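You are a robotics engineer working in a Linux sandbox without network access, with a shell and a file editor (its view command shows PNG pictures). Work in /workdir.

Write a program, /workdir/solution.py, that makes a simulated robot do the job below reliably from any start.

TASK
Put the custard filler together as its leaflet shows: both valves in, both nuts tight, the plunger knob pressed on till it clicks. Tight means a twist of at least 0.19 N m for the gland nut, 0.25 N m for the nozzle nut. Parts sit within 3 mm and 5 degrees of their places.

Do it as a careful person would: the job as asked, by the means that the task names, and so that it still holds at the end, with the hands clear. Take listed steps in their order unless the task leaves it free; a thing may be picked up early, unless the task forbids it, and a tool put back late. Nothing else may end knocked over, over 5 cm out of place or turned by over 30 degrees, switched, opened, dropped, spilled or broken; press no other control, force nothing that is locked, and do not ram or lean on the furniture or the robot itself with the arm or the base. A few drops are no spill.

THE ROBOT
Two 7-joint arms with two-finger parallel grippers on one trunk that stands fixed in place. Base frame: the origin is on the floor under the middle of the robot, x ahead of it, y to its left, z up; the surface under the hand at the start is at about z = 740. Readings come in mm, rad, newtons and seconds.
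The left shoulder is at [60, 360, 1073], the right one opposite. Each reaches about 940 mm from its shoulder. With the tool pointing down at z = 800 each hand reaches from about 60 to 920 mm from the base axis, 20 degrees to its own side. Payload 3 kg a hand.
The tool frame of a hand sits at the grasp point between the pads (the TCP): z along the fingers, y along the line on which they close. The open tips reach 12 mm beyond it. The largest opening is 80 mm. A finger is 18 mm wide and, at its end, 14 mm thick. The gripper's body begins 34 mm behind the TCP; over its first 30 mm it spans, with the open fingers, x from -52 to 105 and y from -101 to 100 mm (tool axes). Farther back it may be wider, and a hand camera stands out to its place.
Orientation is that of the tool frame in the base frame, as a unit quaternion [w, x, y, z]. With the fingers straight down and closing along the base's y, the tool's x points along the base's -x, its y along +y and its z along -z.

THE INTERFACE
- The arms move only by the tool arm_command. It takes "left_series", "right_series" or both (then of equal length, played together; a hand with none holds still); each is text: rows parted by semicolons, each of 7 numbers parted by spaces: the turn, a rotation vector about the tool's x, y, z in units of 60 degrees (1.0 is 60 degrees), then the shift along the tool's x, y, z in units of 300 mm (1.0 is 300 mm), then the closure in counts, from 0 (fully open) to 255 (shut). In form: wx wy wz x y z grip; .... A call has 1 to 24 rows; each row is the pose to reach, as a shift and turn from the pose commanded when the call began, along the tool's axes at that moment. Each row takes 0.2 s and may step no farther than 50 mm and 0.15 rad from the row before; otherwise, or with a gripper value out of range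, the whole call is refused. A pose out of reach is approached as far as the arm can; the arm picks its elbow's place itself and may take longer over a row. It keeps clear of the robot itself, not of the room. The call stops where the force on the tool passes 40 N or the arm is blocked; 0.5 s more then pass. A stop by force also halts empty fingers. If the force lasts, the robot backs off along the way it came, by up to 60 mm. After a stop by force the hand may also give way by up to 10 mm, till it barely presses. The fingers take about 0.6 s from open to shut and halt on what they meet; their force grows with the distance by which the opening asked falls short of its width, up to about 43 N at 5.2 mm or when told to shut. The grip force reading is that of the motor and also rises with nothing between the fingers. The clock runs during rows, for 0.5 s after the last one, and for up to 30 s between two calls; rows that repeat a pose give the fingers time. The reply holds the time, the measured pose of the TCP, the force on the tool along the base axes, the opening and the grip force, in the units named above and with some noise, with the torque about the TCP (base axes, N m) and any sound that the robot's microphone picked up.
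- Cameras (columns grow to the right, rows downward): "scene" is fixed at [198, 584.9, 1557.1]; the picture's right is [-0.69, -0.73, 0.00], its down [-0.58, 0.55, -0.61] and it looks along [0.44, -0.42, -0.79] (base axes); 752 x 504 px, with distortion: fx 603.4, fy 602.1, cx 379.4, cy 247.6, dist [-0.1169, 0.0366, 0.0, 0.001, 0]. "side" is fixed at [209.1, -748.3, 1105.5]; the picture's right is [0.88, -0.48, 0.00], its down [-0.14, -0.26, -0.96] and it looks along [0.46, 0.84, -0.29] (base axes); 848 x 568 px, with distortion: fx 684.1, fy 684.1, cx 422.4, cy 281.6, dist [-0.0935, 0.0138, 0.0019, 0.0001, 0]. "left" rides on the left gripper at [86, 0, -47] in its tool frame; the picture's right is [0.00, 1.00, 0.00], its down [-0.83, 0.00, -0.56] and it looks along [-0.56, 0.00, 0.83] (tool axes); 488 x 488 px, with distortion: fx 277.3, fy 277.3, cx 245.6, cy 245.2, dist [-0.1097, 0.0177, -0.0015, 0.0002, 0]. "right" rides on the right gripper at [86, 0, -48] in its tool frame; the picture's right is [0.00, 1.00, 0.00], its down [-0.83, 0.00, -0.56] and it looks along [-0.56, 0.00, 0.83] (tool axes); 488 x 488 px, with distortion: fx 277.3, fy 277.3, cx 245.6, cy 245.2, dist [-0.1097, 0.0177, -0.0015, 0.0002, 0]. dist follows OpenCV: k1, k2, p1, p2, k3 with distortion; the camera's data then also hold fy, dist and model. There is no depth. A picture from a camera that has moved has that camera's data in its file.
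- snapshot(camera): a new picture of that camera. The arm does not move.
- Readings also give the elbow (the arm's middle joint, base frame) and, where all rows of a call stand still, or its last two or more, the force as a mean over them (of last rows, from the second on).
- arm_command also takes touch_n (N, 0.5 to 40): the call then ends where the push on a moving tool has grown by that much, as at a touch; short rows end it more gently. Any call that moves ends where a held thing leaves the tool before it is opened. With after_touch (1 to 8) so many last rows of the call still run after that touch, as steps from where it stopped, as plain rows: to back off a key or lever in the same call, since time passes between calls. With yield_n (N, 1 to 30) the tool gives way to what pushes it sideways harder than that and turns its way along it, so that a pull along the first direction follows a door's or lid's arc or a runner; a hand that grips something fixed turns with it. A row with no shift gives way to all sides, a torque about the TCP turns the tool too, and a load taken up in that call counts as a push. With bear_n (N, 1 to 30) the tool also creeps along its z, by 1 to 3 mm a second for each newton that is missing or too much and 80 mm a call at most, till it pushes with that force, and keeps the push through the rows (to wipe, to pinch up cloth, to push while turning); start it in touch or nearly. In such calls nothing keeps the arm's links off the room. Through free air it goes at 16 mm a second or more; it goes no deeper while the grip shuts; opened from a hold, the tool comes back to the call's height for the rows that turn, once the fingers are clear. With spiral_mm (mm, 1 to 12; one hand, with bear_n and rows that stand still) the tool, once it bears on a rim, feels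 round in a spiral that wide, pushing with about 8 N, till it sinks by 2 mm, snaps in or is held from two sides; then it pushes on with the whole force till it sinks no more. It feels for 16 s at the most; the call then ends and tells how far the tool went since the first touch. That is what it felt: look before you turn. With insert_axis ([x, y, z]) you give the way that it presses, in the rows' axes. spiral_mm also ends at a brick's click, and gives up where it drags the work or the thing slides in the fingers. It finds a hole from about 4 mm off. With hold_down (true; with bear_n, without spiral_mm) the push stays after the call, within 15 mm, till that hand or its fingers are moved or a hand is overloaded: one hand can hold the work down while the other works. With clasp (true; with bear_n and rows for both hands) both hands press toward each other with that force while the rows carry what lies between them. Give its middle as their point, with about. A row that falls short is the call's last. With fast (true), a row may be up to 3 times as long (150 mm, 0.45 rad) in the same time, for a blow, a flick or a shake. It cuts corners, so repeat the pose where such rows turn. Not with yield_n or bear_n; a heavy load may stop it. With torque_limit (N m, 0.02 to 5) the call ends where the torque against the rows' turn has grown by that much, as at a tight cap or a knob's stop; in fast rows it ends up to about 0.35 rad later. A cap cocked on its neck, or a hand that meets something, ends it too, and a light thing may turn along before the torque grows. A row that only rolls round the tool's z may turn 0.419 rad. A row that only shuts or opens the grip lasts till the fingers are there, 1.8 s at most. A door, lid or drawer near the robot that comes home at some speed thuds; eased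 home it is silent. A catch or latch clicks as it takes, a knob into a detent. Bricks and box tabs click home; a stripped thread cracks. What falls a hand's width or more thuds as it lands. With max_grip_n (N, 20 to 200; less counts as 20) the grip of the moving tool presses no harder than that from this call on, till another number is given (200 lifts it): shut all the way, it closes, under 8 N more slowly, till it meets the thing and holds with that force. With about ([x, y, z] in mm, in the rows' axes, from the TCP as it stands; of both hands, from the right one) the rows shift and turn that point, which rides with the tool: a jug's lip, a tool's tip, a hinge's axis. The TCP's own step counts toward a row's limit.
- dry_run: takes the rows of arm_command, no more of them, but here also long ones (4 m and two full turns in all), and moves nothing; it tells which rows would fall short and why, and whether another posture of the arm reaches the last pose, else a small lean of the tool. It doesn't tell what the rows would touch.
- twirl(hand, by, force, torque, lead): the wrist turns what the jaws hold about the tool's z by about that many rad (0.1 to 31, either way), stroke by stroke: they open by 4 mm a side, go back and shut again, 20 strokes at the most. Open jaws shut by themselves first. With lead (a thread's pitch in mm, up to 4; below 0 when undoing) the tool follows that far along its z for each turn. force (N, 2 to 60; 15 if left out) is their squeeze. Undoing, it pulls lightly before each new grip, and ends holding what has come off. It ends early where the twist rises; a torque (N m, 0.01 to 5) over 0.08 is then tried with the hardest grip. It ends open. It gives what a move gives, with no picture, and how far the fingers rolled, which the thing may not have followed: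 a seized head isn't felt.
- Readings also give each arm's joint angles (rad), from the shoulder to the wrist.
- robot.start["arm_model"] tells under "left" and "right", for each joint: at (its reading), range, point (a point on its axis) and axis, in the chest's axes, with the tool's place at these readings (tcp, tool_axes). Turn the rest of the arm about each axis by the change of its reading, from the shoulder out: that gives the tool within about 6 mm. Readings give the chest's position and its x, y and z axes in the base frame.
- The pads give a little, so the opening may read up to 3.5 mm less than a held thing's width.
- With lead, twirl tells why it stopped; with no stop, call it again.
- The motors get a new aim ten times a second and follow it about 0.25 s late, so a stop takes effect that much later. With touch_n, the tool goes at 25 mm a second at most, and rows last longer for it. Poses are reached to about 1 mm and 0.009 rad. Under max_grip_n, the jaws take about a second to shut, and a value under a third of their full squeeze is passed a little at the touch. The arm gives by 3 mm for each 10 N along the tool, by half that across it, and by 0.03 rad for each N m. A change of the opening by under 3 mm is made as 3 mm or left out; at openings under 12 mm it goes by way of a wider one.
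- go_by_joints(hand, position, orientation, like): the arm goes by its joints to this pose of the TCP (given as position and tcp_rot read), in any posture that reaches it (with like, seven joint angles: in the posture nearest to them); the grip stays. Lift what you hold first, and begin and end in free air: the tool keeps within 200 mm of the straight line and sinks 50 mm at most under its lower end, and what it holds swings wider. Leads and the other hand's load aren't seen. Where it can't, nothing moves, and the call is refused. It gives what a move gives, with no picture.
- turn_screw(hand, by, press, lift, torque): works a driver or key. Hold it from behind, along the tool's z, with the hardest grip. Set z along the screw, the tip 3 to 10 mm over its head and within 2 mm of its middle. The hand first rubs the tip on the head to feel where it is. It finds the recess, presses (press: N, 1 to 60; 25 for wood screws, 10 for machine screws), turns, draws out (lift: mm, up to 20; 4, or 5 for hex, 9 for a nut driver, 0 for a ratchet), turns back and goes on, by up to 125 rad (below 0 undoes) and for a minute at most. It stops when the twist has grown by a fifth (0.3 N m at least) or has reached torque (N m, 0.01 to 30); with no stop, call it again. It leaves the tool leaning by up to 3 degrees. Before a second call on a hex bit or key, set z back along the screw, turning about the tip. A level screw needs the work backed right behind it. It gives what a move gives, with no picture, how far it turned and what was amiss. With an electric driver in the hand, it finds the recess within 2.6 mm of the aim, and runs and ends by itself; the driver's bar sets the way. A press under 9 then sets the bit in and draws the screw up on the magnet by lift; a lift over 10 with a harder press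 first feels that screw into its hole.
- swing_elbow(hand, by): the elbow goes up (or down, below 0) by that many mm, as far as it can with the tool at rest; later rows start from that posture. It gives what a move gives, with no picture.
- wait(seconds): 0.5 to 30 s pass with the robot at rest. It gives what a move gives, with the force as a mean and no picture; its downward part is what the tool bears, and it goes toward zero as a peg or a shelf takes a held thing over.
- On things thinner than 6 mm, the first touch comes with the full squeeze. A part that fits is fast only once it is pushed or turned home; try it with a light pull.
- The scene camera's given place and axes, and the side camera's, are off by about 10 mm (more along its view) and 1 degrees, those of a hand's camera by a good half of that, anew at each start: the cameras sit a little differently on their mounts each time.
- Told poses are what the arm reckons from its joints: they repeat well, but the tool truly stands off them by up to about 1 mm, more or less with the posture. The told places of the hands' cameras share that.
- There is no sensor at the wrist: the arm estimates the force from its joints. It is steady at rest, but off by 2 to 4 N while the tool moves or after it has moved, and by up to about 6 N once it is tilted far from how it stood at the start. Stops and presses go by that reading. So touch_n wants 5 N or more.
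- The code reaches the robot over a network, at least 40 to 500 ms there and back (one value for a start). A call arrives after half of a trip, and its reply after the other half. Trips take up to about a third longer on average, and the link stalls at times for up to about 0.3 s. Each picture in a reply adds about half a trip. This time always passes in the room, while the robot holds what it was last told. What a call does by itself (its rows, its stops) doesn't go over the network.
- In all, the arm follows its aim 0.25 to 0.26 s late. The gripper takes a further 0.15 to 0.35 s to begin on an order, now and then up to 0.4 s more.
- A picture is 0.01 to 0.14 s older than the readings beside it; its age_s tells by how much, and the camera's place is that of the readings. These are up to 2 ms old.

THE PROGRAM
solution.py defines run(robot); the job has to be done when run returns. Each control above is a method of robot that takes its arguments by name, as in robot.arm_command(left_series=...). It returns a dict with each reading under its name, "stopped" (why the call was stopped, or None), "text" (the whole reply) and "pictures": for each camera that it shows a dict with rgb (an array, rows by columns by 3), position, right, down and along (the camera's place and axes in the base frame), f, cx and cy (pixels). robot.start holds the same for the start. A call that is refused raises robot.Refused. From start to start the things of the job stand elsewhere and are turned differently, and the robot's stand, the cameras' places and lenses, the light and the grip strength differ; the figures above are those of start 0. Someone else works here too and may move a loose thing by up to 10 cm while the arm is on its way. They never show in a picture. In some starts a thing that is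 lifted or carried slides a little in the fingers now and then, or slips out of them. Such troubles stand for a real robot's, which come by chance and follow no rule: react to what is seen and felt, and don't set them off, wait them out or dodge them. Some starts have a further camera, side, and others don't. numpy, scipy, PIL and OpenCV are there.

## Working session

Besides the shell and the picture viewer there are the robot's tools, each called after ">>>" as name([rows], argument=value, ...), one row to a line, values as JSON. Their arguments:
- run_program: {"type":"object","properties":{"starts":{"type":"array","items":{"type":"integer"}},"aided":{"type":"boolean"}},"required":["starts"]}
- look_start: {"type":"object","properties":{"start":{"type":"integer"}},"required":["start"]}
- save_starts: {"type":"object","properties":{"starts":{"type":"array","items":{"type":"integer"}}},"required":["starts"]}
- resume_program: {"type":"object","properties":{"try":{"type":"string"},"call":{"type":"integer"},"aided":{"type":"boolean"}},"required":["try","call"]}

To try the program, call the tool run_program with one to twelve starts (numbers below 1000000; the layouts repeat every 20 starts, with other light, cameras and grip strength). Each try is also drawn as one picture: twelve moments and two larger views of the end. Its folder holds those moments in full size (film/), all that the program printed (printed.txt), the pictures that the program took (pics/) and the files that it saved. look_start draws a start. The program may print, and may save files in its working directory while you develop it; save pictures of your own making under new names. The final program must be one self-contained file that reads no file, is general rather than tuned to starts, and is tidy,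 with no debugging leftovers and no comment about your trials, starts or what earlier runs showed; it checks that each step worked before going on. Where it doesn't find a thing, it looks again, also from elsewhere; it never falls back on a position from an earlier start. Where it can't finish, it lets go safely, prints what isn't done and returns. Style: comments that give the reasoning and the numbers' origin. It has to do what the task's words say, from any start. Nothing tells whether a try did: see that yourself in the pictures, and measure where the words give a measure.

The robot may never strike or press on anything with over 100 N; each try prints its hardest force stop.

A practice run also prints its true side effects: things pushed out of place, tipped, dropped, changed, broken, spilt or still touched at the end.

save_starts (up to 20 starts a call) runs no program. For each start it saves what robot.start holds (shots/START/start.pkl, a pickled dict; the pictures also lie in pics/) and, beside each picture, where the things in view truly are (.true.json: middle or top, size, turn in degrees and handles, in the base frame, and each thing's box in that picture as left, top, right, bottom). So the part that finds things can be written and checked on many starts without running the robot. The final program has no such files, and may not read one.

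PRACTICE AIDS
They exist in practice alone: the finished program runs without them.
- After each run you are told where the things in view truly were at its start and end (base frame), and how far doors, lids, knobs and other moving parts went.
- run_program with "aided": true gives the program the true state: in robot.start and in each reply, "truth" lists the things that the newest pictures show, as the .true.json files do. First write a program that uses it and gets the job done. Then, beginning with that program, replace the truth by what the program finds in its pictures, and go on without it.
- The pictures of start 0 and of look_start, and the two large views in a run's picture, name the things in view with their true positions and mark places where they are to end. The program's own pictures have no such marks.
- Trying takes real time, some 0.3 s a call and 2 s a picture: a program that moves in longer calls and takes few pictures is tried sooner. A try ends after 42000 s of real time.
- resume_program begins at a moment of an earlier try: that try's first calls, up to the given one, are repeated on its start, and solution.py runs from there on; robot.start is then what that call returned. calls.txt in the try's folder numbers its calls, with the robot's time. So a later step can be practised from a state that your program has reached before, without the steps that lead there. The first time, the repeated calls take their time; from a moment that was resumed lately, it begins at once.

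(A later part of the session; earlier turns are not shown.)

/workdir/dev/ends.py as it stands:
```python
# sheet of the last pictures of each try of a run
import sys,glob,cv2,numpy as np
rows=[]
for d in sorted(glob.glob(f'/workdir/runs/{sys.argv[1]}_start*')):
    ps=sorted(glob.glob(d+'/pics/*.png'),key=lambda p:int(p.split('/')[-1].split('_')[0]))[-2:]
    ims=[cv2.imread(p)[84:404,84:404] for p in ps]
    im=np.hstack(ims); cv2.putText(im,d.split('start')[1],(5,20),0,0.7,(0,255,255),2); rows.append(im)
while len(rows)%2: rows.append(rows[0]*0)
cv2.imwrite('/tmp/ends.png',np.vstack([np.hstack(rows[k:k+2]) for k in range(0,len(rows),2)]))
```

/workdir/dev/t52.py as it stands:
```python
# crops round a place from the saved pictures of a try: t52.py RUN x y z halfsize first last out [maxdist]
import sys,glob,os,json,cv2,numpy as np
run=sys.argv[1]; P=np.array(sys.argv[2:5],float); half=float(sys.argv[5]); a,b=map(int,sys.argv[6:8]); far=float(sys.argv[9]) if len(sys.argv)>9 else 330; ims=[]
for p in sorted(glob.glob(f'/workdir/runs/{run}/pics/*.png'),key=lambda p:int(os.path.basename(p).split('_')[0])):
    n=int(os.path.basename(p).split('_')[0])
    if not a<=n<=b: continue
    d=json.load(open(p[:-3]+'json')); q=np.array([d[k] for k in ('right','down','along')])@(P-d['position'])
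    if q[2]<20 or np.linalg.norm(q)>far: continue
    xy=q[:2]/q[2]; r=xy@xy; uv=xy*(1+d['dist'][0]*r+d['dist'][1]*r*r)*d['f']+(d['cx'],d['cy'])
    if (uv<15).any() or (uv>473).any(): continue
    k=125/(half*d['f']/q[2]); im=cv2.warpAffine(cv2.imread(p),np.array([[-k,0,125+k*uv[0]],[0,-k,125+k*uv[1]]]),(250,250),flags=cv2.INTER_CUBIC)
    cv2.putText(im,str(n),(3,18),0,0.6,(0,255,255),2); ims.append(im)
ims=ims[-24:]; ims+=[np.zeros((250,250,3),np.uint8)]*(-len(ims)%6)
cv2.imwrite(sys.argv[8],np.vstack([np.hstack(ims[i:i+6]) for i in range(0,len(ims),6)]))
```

```bash
cd /workdir && export OPENBLAS_NUM_THREADS=1; python dev/ends.py 056; cp /tmp/ends.png /tmp/e1.png; python dev/ends.py 057; python - <<'EOF'
import cv2,numpy as np
cv2.imwrite('/tmp/ends.png',np.vstack([cv2.imread('/tmp/e1.png'),cv2.imread('/tmp/ends.png')]))
EOF
python dev/t52.py 056_start1969 688 110 815 50 100 3000 /tmp/a.png
grep -c "slipped" runs/05[4-7]_*/printed.txt | grep -v ":0"; cat runs/05[4-7]_*/printed.txt | sed -E 's/the (valve|nozzle nut|nozzle|plunger|gland nut|collar|knob|hopper|lid) /the X /' | sort | uniq -c; md5sum solution.py runs/05[4-7]_*/solution.py | cut -d' ' -f1 | uniq -c; grep -n -i -E "truth|open\(|pickle|imwrite|trial|earlier run|start [0-9]" solution.py; grep -n "print(" solution.py
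```

```text
runs/054_start1742/printed.txt:2
runs/054_start1770/printed.txt:2
runs/055_start1844/printed.txt:3
runs/056_start2015/printed.txt:1
runs/057_start2036/printed.txt:4
     20 The custard filler is put together.
      2 Trying again: no grasp takes the X to its place.
      9 Trying again: the X does not go in.
      5 Trying again: the X does not sit in its place.
      1 Trying again: the X has shifted.
      8 Trying again: the X is not held as planned.
      4 Trying again: the X is not where it was.
     12 Trying again: the X slipped out of the fingers.
      1 Trying again: the right arm does not reach.
     21 aa7ae6bfa20bd8c00c0d32f4b50e9656
1906:                    print(f"Trying again: {trouble}.")
1931:        print(f"Giving up: {trouble}.")
1934:    print(f"Not done: {', '.join(left)}." if left else "The custard filler is put together.")
```

View /tmp/ends.png

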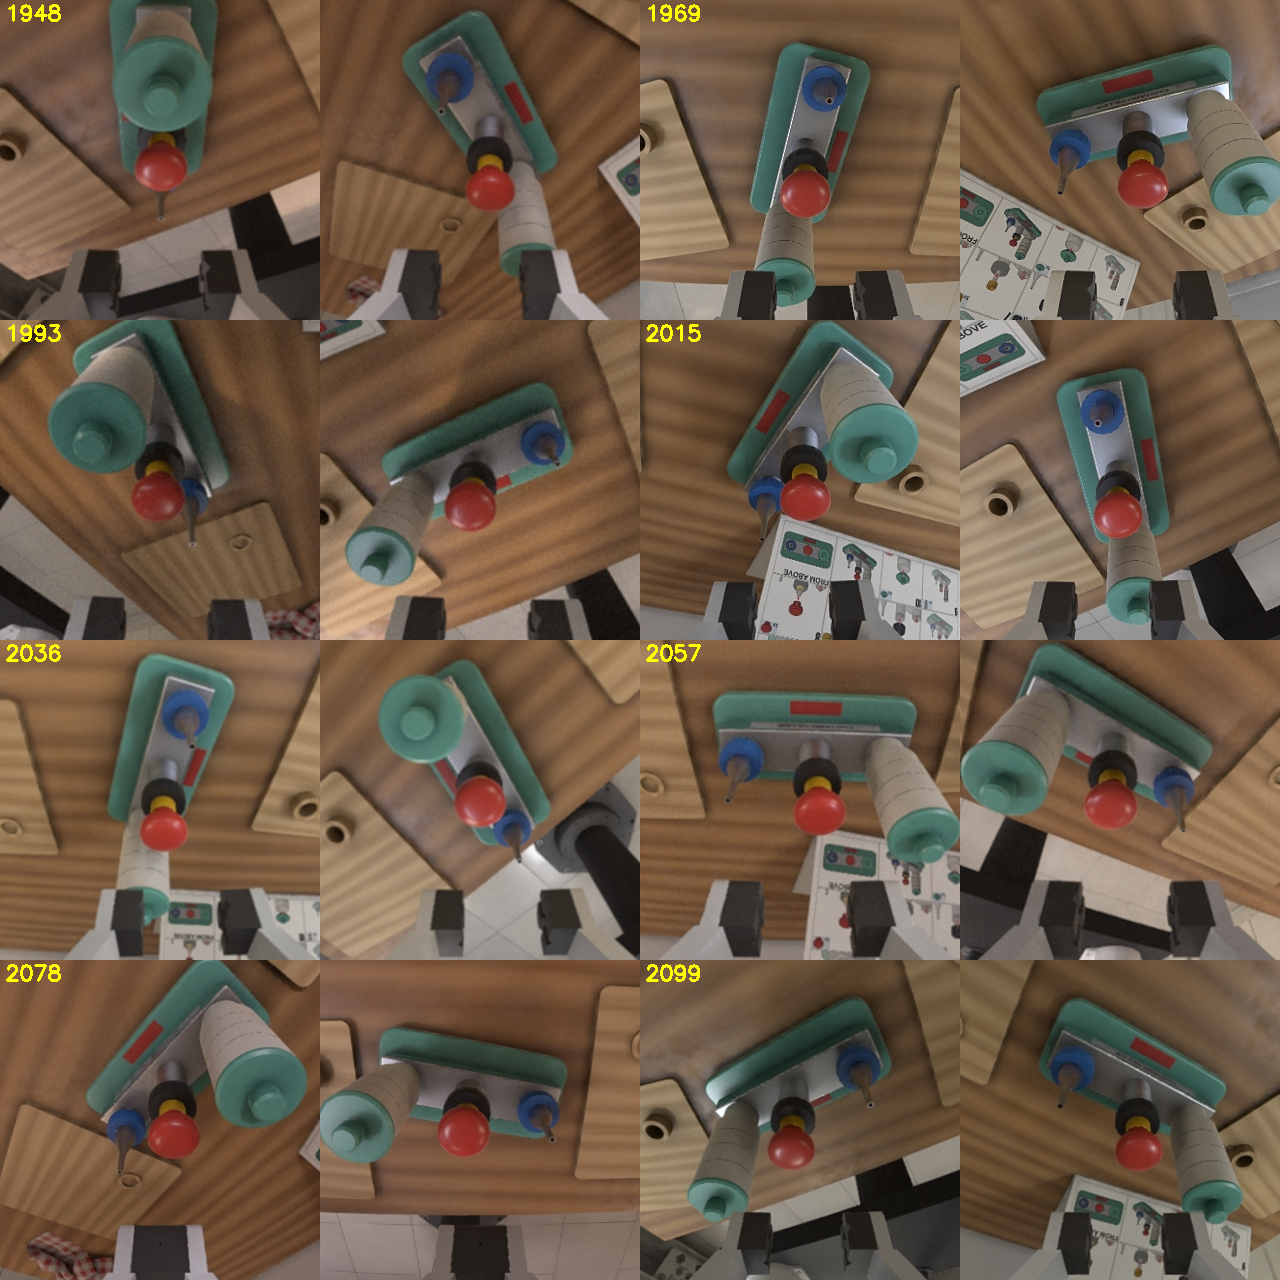

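View /tmp/a.png

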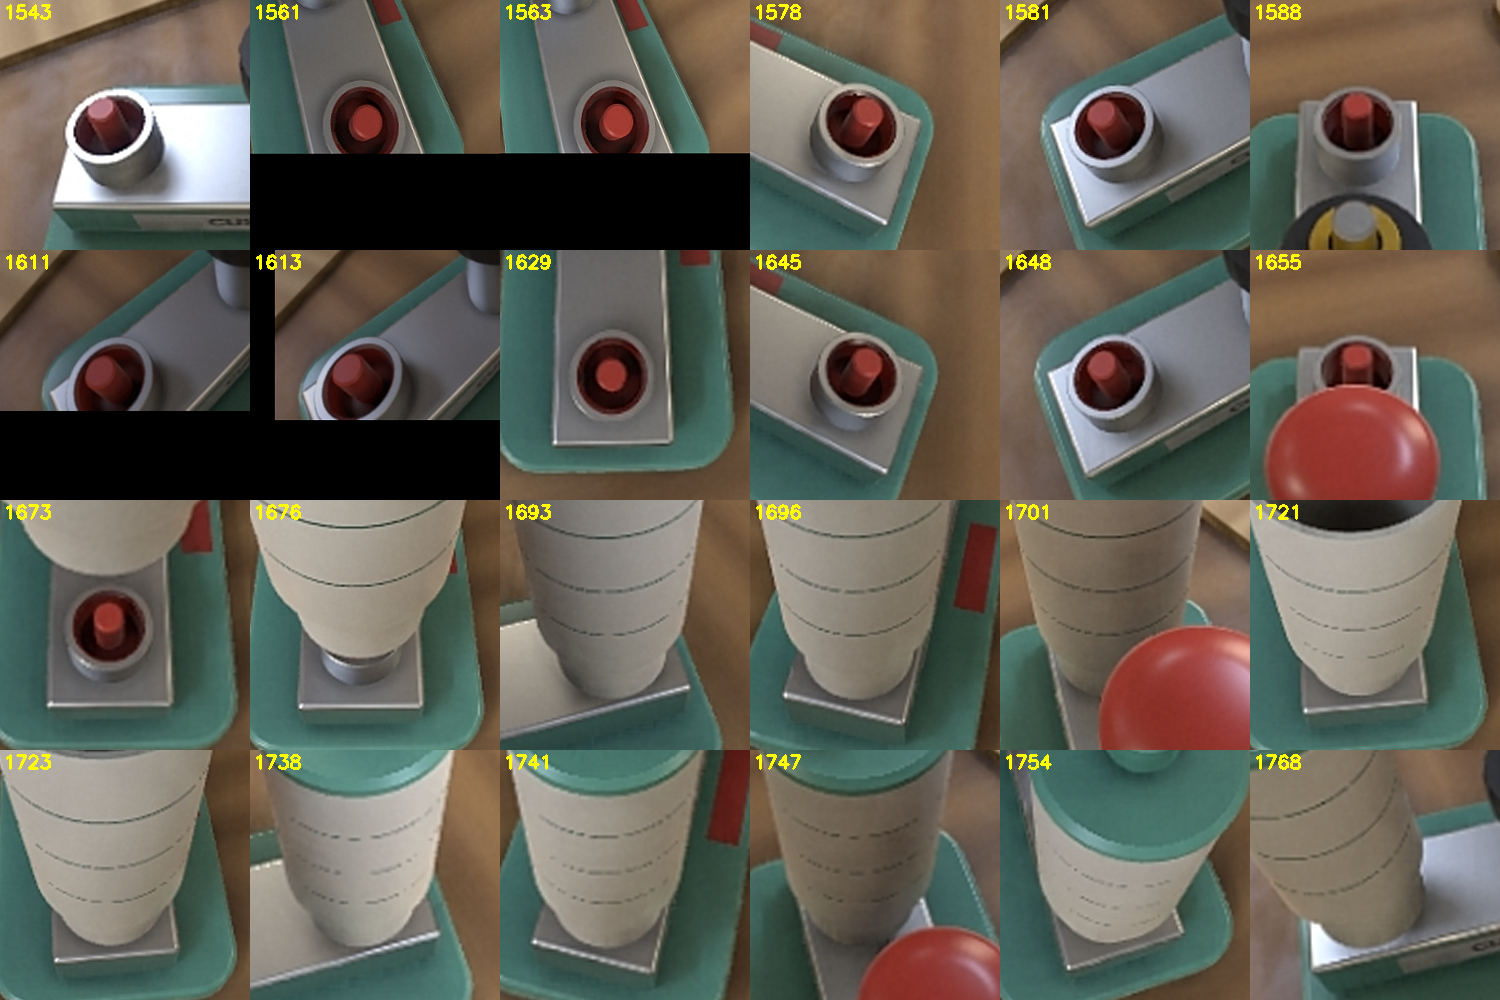

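View /workdir/runs/057_start2036/film.png

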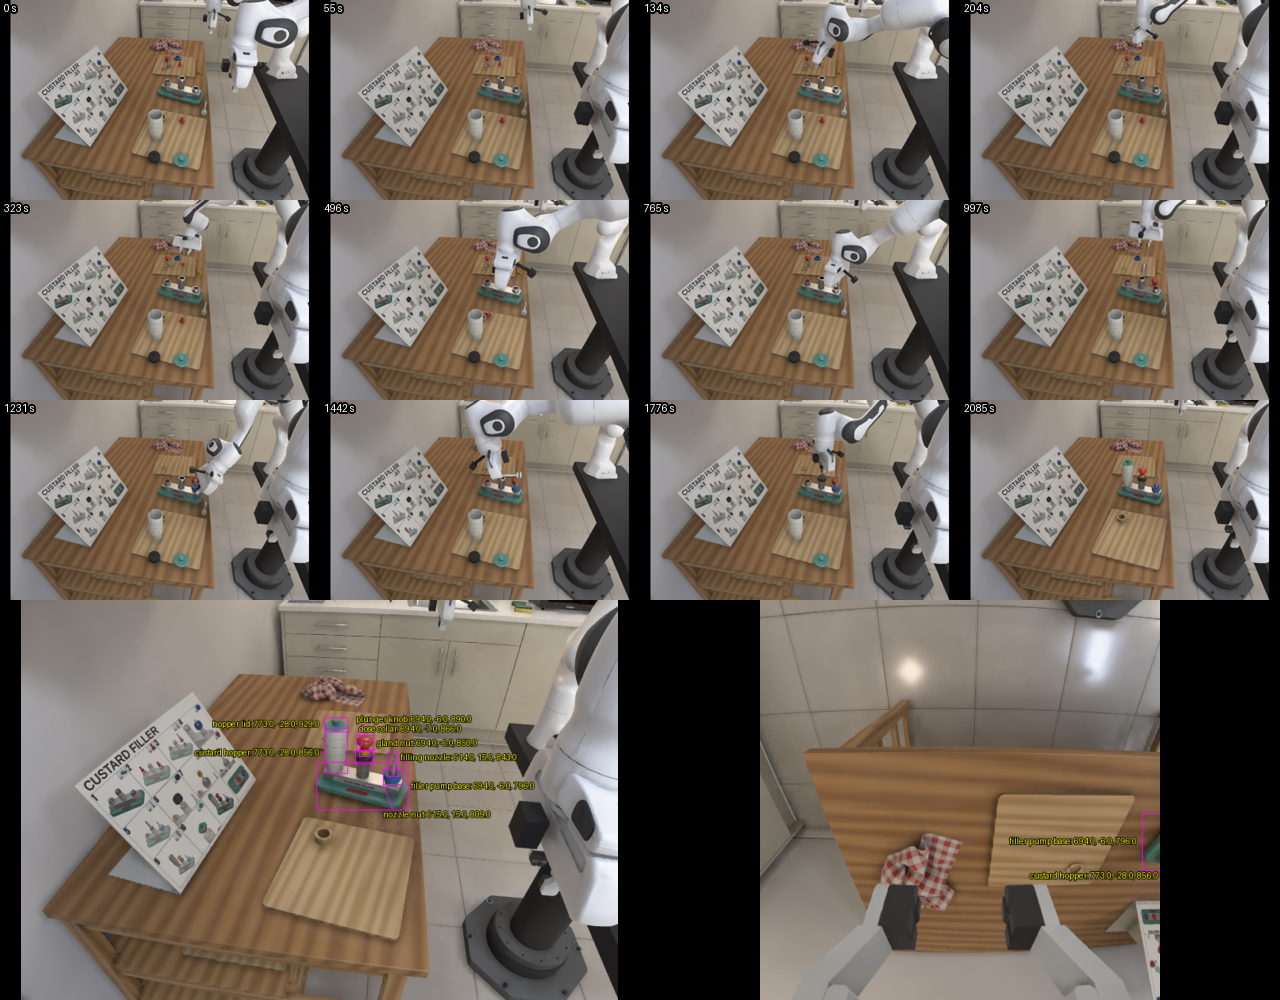

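```bash
cd /workdir && export OPENBLAS_NUM_THREADS=1; python dev/t50.py 056_start1969 -82 1629 1645 1648 1673; md5sum solution.py
```

```text
tilt 0.9 [-0.8  0.4] off [ 0.22 -0.06  0.21] match 0.71
tilt 0.9 [-0.8  0.4] off [ 0.21 -0.06  0.22] match 0.71
tilt 0.9 [-0.8  0.5] off [ 0.21 -0.05  0.2 ] match 0.71
tilt 0.8 [-0.8  0.4] off [ 0.21 -0.06  0.24] match 0.71
tilt 1.0 [-0.8  0.4] off [ 0.21 -0.05  0.21] match 0.71
aa7ae6bfa20bd8c00c0d32f4b50e9656  solution.py
```

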